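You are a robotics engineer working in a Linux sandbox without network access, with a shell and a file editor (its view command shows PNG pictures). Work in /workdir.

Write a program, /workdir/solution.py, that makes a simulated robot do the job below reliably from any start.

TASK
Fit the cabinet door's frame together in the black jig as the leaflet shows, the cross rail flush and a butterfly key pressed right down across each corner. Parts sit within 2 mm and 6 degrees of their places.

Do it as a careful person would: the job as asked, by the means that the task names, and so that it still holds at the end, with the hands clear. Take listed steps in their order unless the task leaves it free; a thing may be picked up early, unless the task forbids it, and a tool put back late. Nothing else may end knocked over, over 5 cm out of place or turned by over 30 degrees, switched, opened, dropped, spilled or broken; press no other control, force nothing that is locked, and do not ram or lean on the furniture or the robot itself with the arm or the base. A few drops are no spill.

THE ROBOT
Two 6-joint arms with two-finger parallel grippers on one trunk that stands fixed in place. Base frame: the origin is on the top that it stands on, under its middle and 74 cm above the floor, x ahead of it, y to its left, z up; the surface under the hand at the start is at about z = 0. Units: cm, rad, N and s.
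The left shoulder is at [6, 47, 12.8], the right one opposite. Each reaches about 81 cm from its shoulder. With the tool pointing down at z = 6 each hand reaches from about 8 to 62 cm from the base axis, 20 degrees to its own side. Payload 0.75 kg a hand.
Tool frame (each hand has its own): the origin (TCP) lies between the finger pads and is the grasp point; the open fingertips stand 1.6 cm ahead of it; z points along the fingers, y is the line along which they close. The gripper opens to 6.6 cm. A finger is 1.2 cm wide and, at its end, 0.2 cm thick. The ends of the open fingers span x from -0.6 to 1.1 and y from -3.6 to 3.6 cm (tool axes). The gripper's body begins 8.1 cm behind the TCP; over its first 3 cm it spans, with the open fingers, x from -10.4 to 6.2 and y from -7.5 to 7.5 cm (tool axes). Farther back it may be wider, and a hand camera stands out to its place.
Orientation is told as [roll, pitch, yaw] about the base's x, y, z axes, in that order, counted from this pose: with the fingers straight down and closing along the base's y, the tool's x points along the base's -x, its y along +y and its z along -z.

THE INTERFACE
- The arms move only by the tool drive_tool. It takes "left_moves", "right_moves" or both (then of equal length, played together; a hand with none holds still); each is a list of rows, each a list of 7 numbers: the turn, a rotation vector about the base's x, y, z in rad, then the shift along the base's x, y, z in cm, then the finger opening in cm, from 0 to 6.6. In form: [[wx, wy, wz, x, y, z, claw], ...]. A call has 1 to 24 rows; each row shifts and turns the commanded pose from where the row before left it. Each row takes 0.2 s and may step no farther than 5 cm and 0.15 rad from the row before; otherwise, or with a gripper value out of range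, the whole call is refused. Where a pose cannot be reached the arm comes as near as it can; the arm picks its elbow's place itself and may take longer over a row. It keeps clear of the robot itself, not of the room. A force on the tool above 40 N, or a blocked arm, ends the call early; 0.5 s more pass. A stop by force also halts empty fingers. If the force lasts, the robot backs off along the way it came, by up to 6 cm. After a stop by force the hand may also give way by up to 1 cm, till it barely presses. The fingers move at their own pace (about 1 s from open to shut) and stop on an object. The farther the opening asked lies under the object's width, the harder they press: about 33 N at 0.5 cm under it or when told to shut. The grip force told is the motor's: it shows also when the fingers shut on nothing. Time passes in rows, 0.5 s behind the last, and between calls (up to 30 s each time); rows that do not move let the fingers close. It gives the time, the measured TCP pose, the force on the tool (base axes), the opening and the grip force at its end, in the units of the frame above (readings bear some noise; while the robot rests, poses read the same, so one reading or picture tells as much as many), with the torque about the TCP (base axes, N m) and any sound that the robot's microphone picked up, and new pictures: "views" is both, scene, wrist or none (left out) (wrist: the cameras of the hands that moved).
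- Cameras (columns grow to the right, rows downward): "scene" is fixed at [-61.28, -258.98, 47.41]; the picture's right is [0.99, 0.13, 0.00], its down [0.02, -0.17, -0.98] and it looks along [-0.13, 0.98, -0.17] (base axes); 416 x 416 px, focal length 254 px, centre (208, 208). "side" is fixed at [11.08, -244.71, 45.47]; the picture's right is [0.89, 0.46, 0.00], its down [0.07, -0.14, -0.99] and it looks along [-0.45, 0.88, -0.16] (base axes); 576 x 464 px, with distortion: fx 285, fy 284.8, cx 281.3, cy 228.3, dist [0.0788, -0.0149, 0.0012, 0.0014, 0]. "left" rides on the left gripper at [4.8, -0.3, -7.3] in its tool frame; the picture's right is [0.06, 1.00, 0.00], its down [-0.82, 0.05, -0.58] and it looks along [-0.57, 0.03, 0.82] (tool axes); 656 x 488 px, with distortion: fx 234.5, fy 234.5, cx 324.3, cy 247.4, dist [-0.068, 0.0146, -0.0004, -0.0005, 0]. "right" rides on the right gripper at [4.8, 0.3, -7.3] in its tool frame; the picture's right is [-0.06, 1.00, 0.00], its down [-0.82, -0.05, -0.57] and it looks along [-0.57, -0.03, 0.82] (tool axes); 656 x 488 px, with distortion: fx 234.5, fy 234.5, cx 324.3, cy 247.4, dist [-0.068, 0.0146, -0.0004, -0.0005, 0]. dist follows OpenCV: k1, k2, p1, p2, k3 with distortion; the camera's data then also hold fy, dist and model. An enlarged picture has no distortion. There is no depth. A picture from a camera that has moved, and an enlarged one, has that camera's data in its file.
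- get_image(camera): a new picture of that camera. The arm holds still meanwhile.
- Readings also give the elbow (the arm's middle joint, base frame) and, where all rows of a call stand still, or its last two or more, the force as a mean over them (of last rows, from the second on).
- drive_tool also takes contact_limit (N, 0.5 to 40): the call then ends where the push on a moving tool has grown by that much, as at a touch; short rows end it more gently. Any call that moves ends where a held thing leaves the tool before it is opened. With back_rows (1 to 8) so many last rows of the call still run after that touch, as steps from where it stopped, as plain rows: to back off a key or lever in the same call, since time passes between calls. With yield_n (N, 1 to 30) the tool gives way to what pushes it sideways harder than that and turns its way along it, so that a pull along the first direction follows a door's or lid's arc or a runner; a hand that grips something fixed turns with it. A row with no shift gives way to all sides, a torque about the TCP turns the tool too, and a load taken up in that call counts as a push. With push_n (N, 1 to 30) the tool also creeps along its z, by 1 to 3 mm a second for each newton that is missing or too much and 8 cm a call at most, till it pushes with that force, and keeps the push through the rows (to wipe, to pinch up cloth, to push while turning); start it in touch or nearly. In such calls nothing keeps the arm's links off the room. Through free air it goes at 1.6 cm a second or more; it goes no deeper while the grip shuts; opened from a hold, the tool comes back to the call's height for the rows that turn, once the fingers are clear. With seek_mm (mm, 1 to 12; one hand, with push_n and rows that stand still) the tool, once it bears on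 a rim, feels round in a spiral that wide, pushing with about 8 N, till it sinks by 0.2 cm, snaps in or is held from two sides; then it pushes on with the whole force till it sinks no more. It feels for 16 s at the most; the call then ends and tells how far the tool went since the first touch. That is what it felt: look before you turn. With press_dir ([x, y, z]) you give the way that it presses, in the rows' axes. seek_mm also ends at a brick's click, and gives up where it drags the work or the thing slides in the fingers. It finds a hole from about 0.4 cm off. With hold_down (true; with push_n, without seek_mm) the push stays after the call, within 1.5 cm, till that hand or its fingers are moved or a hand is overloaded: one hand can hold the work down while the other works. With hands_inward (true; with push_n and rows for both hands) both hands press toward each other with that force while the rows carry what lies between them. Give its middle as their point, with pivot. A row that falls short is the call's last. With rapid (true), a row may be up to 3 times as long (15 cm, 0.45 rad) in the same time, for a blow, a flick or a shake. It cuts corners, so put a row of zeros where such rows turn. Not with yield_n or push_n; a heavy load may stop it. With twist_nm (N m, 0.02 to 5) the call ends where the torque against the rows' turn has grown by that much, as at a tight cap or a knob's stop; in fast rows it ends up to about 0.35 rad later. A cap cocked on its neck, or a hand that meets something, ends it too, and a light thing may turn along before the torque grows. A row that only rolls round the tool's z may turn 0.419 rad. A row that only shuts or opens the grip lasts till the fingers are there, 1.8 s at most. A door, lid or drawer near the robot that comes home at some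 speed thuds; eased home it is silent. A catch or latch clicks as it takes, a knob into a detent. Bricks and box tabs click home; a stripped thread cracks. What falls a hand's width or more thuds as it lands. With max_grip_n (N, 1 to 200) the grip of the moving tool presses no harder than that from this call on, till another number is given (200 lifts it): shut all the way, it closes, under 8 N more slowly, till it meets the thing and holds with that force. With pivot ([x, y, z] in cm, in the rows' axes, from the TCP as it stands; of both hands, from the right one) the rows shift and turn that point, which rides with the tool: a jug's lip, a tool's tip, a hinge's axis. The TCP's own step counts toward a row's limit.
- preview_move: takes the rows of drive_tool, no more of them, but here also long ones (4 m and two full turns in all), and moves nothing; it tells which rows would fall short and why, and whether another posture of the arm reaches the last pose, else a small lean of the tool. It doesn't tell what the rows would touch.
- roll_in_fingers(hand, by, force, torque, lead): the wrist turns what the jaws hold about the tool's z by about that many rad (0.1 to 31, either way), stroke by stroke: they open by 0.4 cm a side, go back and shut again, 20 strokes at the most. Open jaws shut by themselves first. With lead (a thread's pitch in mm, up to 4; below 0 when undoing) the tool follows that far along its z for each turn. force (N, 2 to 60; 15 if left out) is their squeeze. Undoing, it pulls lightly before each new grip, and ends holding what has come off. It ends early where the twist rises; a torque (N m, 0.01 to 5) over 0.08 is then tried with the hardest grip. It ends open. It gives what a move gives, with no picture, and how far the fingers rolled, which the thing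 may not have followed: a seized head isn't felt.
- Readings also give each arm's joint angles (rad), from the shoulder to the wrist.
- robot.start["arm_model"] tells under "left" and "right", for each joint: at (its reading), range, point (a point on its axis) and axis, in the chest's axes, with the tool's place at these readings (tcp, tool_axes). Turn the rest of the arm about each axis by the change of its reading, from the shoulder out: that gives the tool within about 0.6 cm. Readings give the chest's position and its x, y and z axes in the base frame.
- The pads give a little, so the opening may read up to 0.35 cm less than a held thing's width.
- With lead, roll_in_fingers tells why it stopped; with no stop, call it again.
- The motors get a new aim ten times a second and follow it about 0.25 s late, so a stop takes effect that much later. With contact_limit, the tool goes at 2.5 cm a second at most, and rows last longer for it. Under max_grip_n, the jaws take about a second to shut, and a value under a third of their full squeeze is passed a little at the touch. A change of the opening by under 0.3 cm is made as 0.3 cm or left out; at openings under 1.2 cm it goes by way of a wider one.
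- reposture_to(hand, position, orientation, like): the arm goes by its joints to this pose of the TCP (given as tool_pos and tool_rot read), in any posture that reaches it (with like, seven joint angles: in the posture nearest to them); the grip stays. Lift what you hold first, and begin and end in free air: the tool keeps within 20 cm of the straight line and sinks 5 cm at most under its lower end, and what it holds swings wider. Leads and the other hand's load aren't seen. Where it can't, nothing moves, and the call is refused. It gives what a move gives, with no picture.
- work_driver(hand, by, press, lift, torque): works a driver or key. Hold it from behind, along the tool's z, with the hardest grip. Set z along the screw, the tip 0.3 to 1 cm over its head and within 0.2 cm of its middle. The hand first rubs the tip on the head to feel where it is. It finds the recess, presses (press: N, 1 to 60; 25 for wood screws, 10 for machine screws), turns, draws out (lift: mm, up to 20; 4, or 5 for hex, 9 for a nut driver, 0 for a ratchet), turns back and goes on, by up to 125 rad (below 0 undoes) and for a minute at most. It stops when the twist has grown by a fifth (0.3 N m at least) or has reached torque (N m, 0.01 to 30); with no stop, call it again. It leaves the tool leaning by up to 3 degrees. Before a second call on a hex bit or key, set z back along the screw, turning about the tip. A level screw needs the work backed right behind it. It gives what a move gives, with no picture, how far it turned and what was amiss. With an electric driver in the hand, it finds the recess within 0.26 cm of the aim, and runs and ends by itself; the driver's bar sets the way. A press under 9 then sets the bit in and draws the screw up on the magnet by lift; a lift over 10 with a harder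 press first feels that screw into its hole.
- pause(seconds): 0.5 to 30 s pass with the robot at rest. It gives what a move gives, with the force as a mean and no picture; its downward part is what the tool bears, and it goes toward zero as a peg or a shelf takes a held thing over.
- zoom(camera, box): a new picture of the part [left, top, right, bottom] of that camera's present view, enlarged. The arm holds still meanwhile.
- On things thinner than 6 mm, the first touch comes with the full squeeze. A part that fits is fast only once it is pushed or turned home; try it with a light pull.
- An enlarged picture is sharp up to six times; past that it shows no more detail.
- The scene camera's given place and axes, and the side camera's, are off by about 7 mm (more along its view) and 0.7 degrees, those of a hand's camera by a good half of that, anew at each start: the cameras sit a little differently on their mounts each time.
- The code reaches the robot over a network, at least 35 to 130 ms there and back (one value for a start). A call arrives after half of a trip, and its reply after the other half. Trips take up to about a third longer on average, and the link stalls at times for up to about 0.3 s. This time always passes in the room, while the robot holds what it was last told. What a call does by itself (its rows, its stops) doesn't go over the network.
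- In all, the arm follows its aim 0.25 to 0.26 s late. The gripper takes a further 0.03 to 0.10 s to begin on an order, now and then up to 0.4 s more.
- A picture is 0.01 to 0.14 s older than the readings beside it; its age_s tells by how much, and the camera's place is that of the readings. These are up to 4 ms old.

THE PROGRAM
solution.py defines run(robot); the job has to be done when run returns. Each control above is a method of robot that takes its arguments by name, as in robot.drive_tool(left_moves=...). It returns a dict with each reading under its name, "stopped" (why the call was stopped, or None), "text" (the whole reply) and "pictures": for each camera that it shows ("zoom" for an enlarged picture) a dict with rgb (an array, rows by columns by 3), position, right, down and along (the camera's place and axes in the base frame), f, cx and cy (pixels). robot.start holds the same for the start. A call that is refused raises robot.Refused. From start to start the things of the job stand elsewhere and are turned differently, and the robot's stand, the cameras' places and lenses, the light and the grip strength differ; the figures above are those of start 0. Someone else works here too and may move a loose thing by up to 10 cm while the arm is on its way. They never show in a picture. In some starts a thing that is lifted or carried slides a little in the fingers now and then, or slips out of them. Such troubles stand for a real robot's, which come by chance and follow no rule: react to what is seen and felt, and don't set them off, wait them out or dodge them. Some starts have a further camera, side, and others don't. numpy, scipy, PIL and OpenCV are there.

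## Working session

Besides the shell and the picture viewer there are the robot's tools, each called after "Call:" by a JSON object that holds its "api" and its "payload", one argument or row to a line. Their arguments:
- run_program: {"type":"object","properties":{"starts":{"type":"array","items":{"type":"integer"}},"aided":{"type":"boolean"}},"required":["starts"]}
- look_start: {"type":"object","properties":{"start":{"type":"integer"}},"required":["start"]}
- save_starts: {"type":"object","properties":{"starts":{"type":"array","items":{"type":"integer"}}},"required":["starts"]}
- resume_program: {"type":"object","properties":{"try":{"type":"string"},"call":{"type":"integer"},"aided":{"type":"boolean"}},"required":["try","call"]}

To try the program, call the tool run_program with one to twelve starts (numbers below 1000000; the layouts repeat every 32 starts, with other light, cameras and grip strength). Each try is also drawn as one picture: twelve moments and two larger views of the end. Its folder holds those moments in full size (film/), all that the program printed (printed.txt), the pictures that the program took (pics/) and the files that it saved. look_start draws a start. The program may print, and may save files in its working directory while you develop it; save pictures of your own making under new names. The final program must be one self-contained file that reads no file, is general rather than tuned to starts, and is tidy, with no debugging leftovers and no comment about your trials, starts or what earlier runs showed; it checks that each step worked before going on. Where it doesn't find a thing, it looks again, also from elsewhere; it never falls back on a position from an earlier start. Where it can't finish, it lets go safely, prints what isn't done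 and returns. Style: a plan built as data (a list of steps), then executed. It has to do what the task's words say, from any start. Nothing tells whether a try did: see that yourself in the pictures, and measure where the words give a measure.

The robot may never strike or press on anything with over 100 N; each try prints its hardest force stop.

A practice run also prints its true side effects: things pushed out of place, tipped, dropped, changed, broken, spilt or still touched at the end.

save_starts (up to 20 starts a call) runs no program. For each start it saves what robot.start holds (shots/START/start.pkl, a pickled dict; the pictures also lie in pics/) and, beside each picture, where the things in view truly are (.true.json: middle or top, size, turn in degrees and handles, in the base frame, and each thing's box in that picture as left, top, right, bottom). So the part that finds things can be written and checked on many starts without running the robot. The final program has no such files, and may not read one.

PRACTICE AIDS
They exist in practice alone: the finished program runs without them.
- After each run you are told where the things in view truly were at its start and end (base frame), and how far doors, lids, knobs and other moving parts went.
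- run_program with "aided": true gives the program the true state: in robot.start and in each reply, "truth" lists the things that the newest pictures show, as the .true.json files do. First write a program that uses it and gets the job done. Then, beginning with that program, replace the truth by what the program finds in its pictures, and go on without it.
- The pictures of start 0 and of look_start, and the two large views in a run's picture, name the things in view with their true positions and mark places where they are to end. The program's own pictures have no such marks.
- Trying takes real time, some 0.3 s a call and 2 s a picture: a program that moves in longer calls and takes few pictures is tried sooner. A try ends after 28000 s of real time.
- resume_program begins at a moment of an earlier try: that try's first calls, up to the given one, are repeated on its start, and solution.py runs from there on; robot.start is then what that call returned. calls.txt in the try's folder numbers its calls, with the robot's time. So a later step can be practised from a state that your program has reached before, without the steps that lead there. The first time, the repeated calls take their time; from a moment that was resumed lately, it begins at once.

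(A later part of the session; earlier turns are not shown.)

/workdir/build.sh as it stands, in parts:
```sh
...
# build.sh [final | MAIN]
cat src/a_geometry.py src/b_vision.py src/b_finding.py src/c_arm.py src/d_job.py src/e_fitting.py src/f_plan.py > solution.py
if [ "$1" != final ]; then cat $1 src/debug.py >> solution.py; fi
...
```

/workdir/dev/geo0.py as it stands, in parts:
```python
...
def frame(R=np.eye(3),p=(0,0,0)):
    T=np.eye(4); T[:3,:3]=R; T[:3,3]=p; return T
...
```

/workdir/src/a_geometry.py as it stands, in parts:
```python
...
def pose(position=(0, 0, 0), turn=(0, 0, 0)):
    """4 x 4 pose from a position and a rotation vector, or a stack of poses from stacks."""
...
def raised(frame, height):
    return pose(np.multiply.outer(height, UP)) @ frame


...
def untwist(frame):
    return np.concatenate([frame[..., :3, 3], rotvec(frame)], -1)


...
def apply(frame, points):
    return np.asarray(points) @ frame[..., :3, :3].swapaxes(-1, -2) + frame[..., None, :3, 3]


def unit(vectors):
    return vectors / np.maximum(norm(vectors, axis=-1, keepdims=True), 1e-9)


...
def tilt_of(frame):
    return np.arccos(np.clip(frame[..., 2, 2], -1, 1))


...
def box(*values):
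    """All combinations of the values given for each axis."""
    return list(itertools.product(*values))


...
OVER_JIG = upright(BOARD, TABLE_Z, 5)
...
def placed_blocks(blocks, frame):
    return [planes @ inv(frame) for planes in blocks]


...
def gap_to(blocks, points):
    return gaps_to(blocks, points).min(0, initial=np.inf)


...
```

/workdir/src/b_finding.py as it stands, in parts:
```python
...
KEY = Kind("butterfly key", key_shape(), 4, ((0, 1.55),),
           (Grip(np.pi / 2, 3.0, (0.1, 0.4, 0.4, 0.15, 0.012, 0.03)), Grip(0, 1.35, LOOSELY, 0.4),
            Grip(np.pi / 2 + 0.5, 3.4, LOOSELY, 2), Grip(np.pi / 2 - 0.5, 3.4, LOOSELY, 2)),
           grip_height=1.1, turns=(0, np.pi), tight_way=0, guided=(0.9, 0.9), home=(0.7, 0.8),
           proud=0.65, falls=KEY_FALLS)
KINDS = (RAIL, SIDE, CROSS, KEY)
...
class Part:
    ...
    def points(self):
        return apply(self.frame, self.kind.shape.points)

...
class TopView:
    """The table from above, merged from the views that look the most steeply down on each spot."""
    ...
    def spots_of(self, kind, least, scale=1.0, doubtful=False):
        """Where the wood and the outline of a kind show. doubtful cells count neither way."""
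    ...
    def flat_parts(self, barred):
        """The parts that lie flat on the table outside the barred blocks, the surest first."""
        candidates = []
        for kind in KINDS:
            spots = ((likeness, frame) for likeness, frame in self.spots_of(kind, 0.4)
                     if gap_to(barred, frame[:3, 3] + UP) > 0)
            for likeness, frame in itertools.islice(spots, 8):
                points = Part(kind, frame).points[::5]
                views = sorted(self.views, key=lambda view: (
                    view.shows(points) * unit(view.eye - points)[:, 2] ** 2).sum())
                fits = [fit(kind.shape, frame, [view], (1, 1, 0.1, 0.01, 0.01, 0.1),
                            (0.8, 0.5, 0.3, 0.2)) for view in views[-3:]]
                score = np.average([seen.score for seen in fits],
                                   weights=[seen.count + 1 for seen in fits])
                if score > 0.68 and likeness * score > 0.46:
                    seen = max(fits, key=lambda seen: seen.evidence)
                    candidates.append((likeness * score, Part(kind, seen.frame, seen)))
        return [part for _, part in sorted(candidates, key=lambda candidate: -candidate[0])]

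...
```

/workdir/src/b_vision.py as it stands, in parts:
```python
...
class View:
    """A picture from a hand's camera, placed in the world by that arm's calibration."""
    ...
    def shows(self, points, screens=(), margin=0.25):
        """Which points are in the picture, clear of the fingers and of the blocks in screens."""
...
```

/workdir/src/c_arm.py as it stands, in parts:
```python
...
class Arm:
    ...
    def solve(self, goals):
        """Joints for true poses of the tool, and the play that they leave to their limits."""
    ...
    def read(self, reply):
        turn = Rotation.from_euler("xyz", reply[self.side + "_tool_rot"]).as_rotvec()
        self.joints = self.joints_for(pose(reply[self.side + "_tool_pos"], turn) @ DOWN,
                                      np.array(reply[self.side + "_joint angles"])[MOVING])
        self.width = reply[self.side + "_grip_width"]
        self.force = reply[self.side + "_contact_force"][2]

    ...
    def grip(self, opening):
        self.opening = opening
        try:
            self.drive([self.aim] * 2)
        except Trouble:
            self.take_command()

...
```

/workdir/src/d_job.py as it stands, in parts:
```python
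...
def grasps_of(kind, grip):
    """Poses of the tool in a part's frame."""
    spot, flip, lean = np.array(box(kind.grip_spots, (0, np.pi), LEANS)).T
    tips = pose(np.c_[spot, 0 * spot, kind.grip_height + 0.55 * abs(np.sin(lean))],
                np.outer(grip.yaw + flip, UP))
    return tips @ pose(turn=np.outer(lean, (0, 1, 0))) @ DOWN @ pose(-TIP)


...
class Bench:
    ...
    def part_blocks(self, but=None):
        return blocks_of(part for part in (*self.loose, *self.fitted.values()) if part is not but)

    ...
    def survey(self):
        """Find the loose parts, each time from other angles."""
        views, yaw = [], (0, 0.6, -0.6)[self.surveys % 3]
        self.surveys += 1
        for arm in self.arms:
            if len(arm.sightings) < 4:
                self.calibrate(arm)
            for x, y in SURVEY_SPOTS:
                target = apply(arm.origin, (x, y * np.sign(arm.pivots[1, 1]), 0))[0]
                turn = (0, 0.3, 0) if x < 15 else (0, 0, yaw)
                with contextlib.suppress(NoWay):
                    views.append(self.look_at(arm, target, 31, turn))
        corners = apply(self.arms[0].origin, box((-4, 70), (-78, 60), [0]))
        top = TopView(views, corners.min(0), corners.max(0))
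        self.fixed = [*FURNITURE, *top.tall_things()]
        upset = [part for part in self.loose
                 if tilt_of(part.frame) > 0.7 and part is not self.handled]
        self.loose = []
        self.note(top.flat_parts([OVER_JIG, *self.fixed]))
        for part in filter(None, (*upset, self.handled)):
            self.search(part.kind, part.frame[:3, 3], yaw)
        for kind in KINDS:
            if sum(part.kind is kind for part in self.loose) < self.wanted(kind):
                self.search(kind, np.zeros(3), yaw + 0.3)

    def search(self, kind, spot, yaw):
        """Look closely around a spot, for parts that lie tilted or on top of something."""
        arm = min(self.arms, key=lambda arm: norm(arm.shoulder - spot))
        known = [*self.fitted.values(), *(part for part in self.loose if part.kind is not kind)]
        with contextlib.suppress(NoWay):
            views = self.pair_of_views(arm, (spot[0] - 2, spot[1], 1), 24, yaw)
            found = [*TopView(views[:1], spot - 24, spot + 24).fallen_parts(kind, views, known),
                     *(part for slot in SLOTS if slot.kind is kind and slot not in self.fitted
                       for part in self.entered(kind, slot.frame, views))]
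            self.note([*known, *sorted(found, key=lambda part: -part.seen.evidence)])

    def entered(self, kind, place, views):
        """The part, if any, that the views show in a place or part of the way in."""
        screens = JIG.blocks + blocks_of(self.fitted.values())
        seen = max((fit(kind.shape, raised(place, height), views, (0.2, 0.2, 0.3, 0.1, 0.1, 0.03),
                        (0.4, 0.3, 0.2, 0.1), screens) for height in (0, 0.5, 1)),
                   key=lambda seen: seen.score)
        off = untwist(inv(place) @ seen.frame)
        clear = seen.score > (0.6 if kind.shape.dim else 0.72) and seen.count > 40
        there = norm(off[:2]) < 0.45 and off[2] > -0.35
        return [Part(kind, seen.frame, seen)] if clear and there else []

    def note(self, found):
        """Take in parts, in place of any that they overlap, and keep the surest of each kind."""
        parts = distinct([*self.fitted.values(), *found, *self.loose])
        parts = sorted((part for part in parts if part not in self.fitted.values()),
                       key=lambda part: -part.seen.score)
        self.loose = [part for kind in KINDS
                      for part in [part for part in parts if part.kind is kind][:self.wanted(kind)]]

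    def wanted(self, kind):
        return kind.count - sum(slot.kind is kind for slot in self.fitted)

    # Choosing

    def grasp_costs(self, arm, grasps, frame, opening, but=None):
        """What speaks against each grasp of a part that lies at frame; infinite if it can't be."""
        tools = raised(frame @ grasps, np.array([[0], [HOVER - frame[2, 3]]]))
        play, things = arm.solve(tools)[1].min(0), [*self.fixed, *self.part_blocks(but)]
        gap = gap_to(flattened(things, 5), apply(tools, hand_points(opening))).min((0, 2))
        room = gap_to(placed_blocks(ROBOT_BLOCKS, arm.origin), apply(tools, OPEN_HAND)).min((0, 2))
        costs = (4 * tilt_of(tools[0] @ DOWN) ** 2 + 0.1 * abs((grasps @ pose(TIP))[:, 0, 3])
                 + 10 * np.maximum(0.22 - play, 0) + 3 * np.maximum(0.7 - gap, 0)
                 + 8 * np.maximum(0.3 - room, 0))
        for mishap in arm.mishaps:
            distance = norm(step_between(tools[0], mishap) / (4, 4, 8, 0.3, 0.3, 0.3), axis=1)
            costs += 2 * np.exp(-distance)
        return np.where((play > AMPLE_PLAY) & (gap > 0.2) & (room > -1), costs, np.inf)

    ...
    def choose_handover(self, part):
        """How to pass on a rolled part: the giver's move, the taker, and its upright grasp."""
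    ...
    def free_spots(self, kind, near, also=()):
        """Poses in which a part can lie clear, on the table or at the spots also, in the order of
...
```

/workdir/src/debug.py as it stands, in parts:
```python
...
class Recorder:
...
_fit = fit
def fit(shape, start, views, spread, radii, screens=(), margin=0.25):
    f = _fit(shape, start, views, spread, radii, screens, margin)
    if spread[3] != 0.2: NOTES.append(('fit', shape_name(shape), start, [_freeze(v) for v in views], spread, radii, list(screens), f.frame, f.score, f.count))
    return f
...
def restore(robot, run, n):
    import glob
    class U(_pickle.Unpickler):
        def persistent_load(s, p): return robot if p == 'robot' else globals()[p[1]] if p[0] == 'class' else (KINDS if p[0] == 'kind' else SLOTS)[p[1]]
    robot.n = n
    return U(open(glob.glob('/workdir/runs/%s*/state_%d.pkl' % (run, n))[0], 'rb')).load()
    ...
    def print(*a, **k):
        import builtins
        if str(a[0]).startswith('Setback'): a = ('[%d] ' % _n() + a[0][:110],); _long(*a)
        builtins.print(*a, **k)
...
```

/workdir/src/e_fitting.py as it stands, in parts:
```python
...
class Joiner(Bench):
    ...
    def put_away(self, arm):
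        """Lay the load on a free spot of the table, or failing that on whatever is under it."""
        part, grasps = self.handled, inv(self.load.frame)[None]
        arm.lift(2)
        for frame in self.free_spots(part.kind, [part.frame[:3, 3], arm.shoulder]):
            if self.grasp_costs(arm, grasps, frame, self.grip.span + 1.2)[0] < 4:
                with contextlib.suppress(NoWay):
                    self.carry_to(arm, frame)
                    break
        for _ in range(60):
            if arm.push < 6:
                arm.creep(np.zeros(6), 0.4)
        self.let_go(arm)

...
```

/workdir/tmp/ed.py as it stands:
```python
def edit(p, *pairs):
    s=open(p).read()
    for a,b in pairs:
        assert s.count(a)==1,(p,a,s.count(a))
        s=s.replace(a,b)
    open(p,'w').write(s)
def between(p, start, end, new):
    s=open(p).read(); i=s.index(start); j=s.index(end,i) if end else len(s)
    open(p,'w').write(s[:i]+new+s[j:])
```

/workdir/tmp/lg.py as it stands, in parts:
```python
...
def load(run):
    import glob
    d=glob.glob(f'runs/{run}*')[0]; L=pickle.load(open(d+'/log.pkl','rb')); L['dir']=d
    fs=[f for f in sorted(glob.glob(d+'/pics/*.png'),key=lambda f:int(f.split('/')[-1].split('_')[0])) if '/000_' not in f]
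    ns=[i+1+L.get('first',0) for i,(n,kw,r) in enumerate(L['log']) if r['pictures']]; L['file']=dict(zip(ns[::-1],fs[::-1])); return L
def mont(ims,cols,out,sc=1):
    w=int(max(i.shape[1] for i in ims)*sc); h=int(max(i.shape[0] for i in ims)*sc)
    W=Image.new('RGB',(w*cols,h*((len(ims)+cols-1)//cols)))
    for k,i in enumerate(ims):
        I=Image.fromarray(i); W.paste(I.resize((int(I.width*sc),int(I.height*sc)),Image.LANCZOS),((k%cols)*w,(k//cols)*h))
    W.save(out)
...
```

```bash
cd /workdir; cat tmp/sv.py; cat > tmp/k1.py <<'E'
import sys,glob; sys.path[:0]=['tmp']
from lg import *; import solution as S
class R: pass
j=S.restore(R(),'058_start122',719) if 0 else None
st=sorted(int(f.split('_')[-1][:-4]) for f in glob.glob('runs/058_start122/state_*.pkl')); print(st[-12:])
for n in (719,767):
    j=S.restore(R(),'058_start122',n); j=j[0] if isinstance(j,tuple) else j; p=j.loose[0]; arm=j.arms[1]
    print(n,S.apply(S.inv(arm.origin),p.frame[:3,3]))
    for g in S.KEY.grips:
        G=S.grasps_of(S.KEY,g); tools=S.raised(p.frame@G,np.array([[0],[S.HOVER-p.frame[2,3]]]))
        play=arm.solve(tools)[1].min(0); room=S.gap_to(S.placed_blocks(S.ROBOT_BLOCKS,arm.origin),S.apply(tools,S.OPEN_HAND)).min((0,2))
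        k=np.argsort(-np.minimum((play-.07)*10,room+1))[:2]; print(' ',[(int(i),round(play[i],2),round(room[i],2)) for i in k])
E
python tmp/k1.py
```

```text
"""offline first surveys"""
import sys,glob,itertools; sys.path[:0]=['tmp']
from lg import *; import solution as S
from multiprocessing import Pool
class R: pass
NAMES={'long maple rail':S.RAIL,'short maple side':S.SIDE,'walnut cross rail':S.CROSS,'walnut butterfly key':S.KEY}
def first_survey(run):
    L=load(run); st=sorted(int(f.split('_')[-1][:-4]) for f in glob.glob(L['dir']+'/state_*.pkl'))
    j=S.restore(R(),run,st[0]); j=j[0] if isinstance(j,tuple) else j
    cal={n[3][0]['n'] for n in L['notes'] if n[1]=='JIG'}; views=[]; tr={}
    for i,(name,kw,r) in enumerate(L['log'][:st[0]]):
        if name=='get_image' and i+1 not in cal and i+1>min(cal):
            arm=j.arms[kw['camera']=='right']; arm.read(L['log'][i-1][2])
            views.append(S.View(arm,dict(r['pictures'][kw['camera']],rgb=np.array(Image.open(L['file'][i+1]).convert('RGB'))))); views[-1].n=i+1
            t=r.get('truth') or []
            for x in (t['things'] if isinstance(t,dict) else t):
                if x['name'] in NAMES: tr[tuple(x['centre'])]=NAMES[x['name']]
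    o=j.arms[0].origin; c=S.apply(o,S.box((-4,70),(-78,60),[0]))
    return j,S.TopView(views,c.min(0),c.max(0)),[(k,S.apply(o,p)[0]) for p,k in tr.items()]
def one(run):
    try: j,top,tr=first_survey(run)
    except Exception as e: print(run,'skip',repr(e)[:60]); return []
    out=[]; barred=[S.OVER_JIG,*j.fixed]
    for kind in S.KINDS:
        spots=(s for s in top.spots_of(kind,0.3) if S.gap_to(barred,s[1][:3,3]+S.UP)>0)
        for score,frame in itertools.islice(spots,8):
            pts=S.Part(kind,frame).points[::5]
            vs=sorted(top.views,key=lambda v:-(v.shows(pts)*S.unit(v.eye-pts)[:,2]**2).sum())[:3]
            fs=[S._fit(kind.shape,frame,[v],(1,1,0.1,0.01,0.01,0.1),(0.8,0.5,0.3,0.2)) for v in vs]
            d=min([S.norm(p[:2]-fs[0].frame[:2,3]) for k,p in tr if k is kind],default=99)
            near=min([S.norm(p[:2]-fs[0].frame[:2,3]) for k,p in tr],default=99)
            out.append((kind.name,run,'true' if d<1.2 else 'part' if near<7 else 'false',round(float(score),2),[round(float(f.score),2) for f in fs],[round(f.count/len(kind.shape.points),2) for f in fs],frame[:2,3].round().tolist()))
    return out
if __name__=='__main__':
    runs=[d[5:] for d in sorted(glob.glob('runs/*')) if int(d[5:8])>=int(sys.argv[1]) and glob.glob(d+'/log.pkl') and 'survey' in open(d+'/printed.txt').read()[:60] and load(d[5:]).get('first',0)==0]
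    print(len(runs)); pickle.dump(sum(Pool(2).map(one,runs),[]),open('tmp/sv.pkl','wb'))
[457, 462, 479, 541, 573, 634, 666, 686, 719, 762, 767, 821]
719 [[ 10.394 -35.13    0.134]]
  [(0, np.float64(0.17), np.float64(-2.24)), (21, np.float64(0.59), np.float64(-2.3))]
  [(10, np.float64(0.62), np.float64(-1.19)), (11, np.float64(0.07), np.float64(-1.19))]
  [(21, np.float64(0.62), np.float64(-1.02)), (20, np.float64(0.57), np.float64(-1.07))]
  [(0, np.float64(0.28), np.float64(-3.58)), (21, np.float64(0.46), np.float64(-3.95))]
767 [[ 10.138 -34.864   0.053]]
  [(0, np.float64(0.17), np.float64(-2.01)), (21, np.float64(0.59), np.float64(-2.07))]
  [(10, np.float64(0.61), np.float64(-1.16)), (11, np.float64(0.08), np.float64(-1.16))]
  [(21, np.float64(0.62), np.float64(-0.75)), (20, np.float64(0.57), np.float64(-0.8))]
  [(0, np.float64(0.27), np.float64(-3.19)), (21, np.float64(0.48), np.float64(-3.59))]
```

```bash
cd /workdir; cat > tmp/sv2.py <<'E'
import sys,glob,itertools; sys.path[:0]=['tmp']
from lg import *; import solution as S
class R: pass
run,a,b=sys.argv[1],int(sys.argv[2]),int(sys.argv[3]); L=load(run)
st=sorted(int(f.split('_')[-1][:-4]) for f in glob.glob(L['dir']+'/state_*.pkl')); n0=max(s for s in st if s<=b)
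j=S.restore(R(),run,n0); j=j[0] if isinstance(j,tuple) else j; views=[]
cal={n[3][0]['n'] for n in L['notes'] if n[1]=='JIG'}
for i,(name,kw,r) in enumerate(L['log'][:n0]):
    if name=='get_image' and i+1>a and i+1 not in cal:
        arm=j.arms[kw['camera']=='right']; arm.read(L['log'][i-1][2])
        views.append(S.View(arm,dict(r['pictures'][kw['camera']],rgb=np.array(Image.open(L['file'][i+1]).convert('RGB'))))); views[-1].n=i+1
o=j.arms[0].origin; c=S.apply(o,S.box((-4,70),(-78,60),[0])); top=S.TopView(views,c.min(0),c.max(0)); kind=S.KEY
barred=[S.OVER_JIG,*j.fixed]; print(n0,len(views))
spots=(s for s in top.spots_of(kind,0.3) if S.gap_to(barred,s[1][:3,3]+S.UP)>0)
for score,frame in itertools.islice(spots,14):
    pts=S.Part(kind,frame).points[::5]
    vs=sorted(top.views,key=lambda v:-(v.shows(pts)*S.unit(v.eye-pts)[:,2]**2).sum())[:3]
    fs=[S._fit(kind.shape,frame,[v],(1,1,0.1,0.01,0.01,0.1),(0.8,0.5,0.3,0.2)) for v in vs]
    print('%.2f'%score,frame[:2,3].round(),[(v.n,round(float(f.score),2),f.count) for v,f in zip(vs,fs)])
lk=np.clip(top.red / 0.3, 0, 1) * (top.light < 0.05) * (top.red < 0.6)
mont([np.dstack([(lk*255).astype(np.uint8)]*3),np.dstack([np.clip(top.light*200+128,0,255).astype(np.uint8)]*3)],2,'tmp/a.png',1)
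E
python tmp/sv2.py 058_start106 300 345; python tmp/sv2.py 058_start125 5 74
```

```text
344 18
0.76 [ -6. -39.] [(336, 0.93, 70), (334, 0.98, 122), (328, 0.98, 139)]
0.75 [ 10. -23.] [(338, 1.0, 70), (328, 0.95, 113), (336, 0.96, 122)]
0.69 [-22. -30.] [(334, 0.99, 70), (332, 0.9, 122), (330, 1.0, 122)]
0.65 [-13. -48.] [(336, 0.47, 122), (342, 0.42, 26), (332, 0.51, 94)]
0.64 [-12. -53.] [(342, 0.36, 70), (336, 0.48, 122), (338, 0.42, 150)]
0.61 [ -9. -53.] [(342, 0.31, 70), (336, 0.49, 112), (338, 0.39, 150)]
0.61 [ 13. -54.] [(340, 0.39, 70), (336, 0.54, 150), (344, 0.39, 139)]
0.59 [ -6. -53.] [(342, 0.34, 70), (338, 0.4, 150), (336, 0.62, 40)]
0.57 [ 11. -53.] [(340, 0.6, 70), (342, 0.49, 105), (338, 0.45, 110)]
0.57 [-16. -54.] [(342, 0.21, 38), (336, 0.47, 122), (334, 0.38, 122)]
0.56 [  7. -54.] [(340, 0.51, 70), (342, 0.61, 113), (338, 0.4, 122)]
0.54 [ 33. -52.] [(338, 0.44, 139), (340, 0.36, 116), (336, 0.42, 139)]
0.52 [-6. 52.] [(322, 0.26, 73), (316, 0.4, 139), (324, 0.5, 34)]
0.51 [  3. -53.] [(342, 0.59, 122), (338, 0.54, 113), (336, 0.42, 139)]
71 19
0.81 [  9. -39.] [(65, 0.91, 70), (63, 1.0, 122), (69, 0.97, 113)]
0.80 [ -6. -44.] [(63, 0.91, 96), (69, 0.81, 96), (71, 0.88, 105)]
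0.77 [ -8. -37.] [(63, 0.94, 70), (61, 0.93, 70), (69, 0.95, 115)]
0.72 [-25. -26.] [(61, 0.85, 113), (59, 0.97, 122), (27, 0.31, 150)]
0.70 [-7. 46.] [(31, 0.2, 96), (37, 0.5, 96), (25, 0.13, 150)]
0.57 [-5. 45.] [(31, 0.32, 96), (37, 0.48, 122), (25, 0.32, 122)]
0.56 [ -6. -53.] [(69, 0.4, 70), (63, 0.29, 122), (59, 0.6, 122)]
0.56 [ -9. -53.] [(69, 0.26, 70), (71, 0.31, 122), (63, 0.35, 122)]
0.56 [ 20. -53.] [(67, 0.36, 70), (65, 0.38, 122), (69, 0.53, 139)]
0.56 [ 10. -53.] [(67, 0.3, 70), (69, 0.45, 113), (65, 0.36, 122)]
0.56 [ 13. -53.] [(67, 0.44, 70), (69, 0.58, 113), (65, 0.28, 122)]
0.56 [ 15. -53.] [(67, 0.43, 70), (69, 0.61, 113), (65, 0.35, 122)]
0.55 [  7. -53.] [(69, 0.34, 96), (65, 0.44, 113), (63, 0.39, 139)]
0.54 [ -1. -53.] [(69, 0.49, 70), (63, 0.45, 122), (57, 0.6, 95)]
```

```bash
cd /workdir; timeout 575 python tmp/sv.py 51; cat > tmp/sv3.py <<'E'
import pickle,numpy as np
D=pickle.load(open('tmp/sv.pkl','rb'))
rules=dict(mean=lambda s,c:np.average(s,weights=np.array(c)+.003),median=lambda s,c:np.median(s),steep=lambda s,c:np.average(s,weights=(np.array(c)+.003)*[3,2,1][:len(s)]))
for k in sorted({d[0] for d in D}):
    for n,r in rules.items():
        T=sorted((round(float(r(d[4],d[5])),2),round(float(r(d[4],d[5])*d[3]),2)) for d in D if d[0]==k and d[2]=='true')
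        F=sorted(((round(float(r(d[4],d[5])),2),round(float(r(d[4],d[5])*d[3]),2)) for d in D if d[0]==k and d[2]=='false'),key=lambda x:-min(x[0]/.68,x[1]/.46))
        print(k[:6],n,len(T),'true',T[:4],'false',F[:3])
E
python tmp/sv3.py
```

```text
32
butter mean 89 true [(0.68, 0.49), (0.73, 0.52), (0.8, 0.56), (0.82, 0.62)] false [(0.56, 0.35), (0.52, 0.33), (0.47, 0.34)]
butter median 89 true [(0.83, 0.66), (0.84, 0.6), (0.84, 0.64), (0.85, 0.61)] false [(0.59, 0.35), (0.56, 0.34), (0.54, 0.34)]
butter steep 89 true [(0.78, 0.56), (0.8, 0.58), (0.81, 0.64), (0.82, 0.62)] false [(0.54, 0.34), (0.49, 0.36), (0.54, 0.33)]
cross  mean 31 true [(0.63, 0.38), (0.76, 0.61), (0.81, 0.68), (0.83, 0.64)] false [(0.6, 0.41), (0.65, 0.4), (0.6, 0.4)]
cross  median 31 true [(0.61, 0.37), (0.84, 0.68), (0.84, 0.71), (0.85, 0.68)] false [(0.76, 0.47), (0.72, 0.45), (0.67, 0.45)]
cross  steep 31 true [(0.63, 0.38), (0.77, 0.65), (0.79, 0.61), (0.81, 0.65)] false [(0.61, 0.4), (0.72, 0.39), (0.57, 0.39)]
long r mean 62 true [(0.55, 0.33), (0.64, 0.39), (0.64, 0.49), (0.69, 0.54)] false [(0.39, 0.2), (0.35, 0.18), (0.29, 0.17)]
long r median 62 true [(0.56, 0.33), (0.67, 0.41), (0.7, 0.39), (0.72, 0.41)] false [(0.37, 0.21), (0.37, 0.19), (0.31, 0.16)]
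long r steep 62 true [(0.55, 0.32), (0.66, 0.4), (0.68, 0.52), (0.69, 0.39)] false [(0.4, 0.21), (0.35, 0.2), (0.37, 0.19)]
short  mean 62 true [(0.52, 0.34), (0.53, 0.32), (0.53, 0.32), (0.53, 0.33)] false []
short  median 62 true [(0.52, 0.31), (0.52, 0.34), (0.53, 0.32), (0.53, 0.33)] false []
short  steep 62 true [(0.51, 0.33), (0.52, 0.31), (0.52, 0.32), (0.53, 0.33)] false []
```

```bash
cd /workdir; cat > tmp/e4.py <<'E'
import sys; sys.path[:0]=['tmp']
from ed import *
between('src/d_job.py',"        upset = [part","    def search(",'''        former, self.loose = self.loose, []
        self.note(top.flat_parts([OVER_JIG, *self.fixed]))
        for part in former:
            lost = self.lacks(part.kind) and gap_to(self.part_blocks(), part.frame[:3, 3]) > 0.7
            if part is not self.handled and (lost or tilt_of(part.frame) > 0.7):
                self.search(part.kind, part.frame[:3, 3], yaw)
        if self.handled:
            self.search(self.handled.kind, self.handled.frame[:3, 3], yaw)
        for kind in filter(self.lacks, KINDS):
            self.search(kind, np.zeros(3), yaw + 0.3)

''')
between('src/d_job.py',"        seen = max((fit(kind.shape, raised(place","    def note(",'''        parts = []
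        for start in raised(place, np.array([0, 0.5, 1])):
            seen = fit(kind.shape, start, views, (0.2, 0.2, 0.3, 0.1, 0.1, 0.03),
                       (0.4, 0.3, 0.2, 0.1), screens)
            off = untwist(inv(place) @ seen.frame)
            clear = seen.score > (0.6 if kind.shape.dim else 0.72) and seen.count > 40
            if clear and norm(off[:2]) < 0.45 and off[2] > -0.35:
                parts.append(Part(kind, seen.frame, seen))
        return sorted(parts, key=lambda part: part.seen.score)[-1:]

''')
edit('src/d_job.py',
("    # Choosing\n","    def lacks(self, kind):\n        return sum(part.kind is kind for part in self.loose) < self.wanted(kind)\n\n    # Choosing\n"),
("(room > -1)","(room > -2.5)"))
edit('src/b_finding.py',
("""                score = np.average([seen.score for seen in fits],
                                   weights=[seen.count + 1 for seen in fits])
""","""                weights = [rank * (seen.count + 1) for rank, seen in enumerate(fits, 1)]
                score = np.average([seen.score for seen in fits], weights=weights)
"""))
edit('src/e_fitting.py',
("""        for frame in self.free_spots(part.kind, [part.frame[:3, 3], arm.shoulder]):
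            if self.grasp_costs(arm, grasps, frame, self.grip.span + 1.2)[0] < 4:
""","""        spots = self.free_spots(part.kind, [part.frame[:3, 3], arm.shoulder])
        for most, frame in itertools.product((4, 12), spots):
            if self.grasp_costs(arm, grasps, raised(frame, 1), self.grip.span + 1.2)[0] < most:
"""))
E
python tmp/e4.py; ./build.sh; cat > tmp/k2.py <<'E'
import sys,glob,time,itertools; sys.path[:0]=['tmp']
from lg import *; import solution as S
class R: pass
st=sorted(int(f.split('_')[-1][:-4]) for f in glob.glob('runs/058_start121/state_*.pkl')); print(st)
j=S.restore(R(),'058_start121',411); j=j[0] if isinstance(j,tuple) else j
p=[p for p in j.loose if p.kind is S.CROSS][0]; m,taker,g=j.choose_handover(p); j.loose.remove(p)
L=load('058_start121'); n=max((n for n in L['notes'] if n[3][0]['n']==446),key=lambda n:n[8]); G=(S.inv(n[7])@n[3][0]['tool'])[None]
print((G[0]@S.pose(S.TIP))[:3,3])
t=time.time(); spots=list(j.free_spots(S.CROSS,[m.goal[:3,3],taker.shoulder])); print(len(spots),time.time()-t)
for h in (0,1):
    t=time.time(); c=np.array([j.grasp_costs(taker,G,S.raised(f,h),3.8)[0] for f in spots]); print(h,np.isfinite(c).sum(),(c<4).sum(),c.min(),np.argmax(c<4),time.time()-t)
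E
python tmp/k2.py
```

```text
[71, 125, 141, 163, 181, 239, 263, 285, 310, 363, 406, 411, 510, 517, 558, 563, 569, 626, 687, 719, 743, 776, 797, 830, 849, 880, 900]
[-0.346 -0.103  0.049]
217 0.6793193817138672
0 0 0 inf 0 0.8211779594421387
1 90 79 0.9211949938255185 0 0.8186213970184326
```

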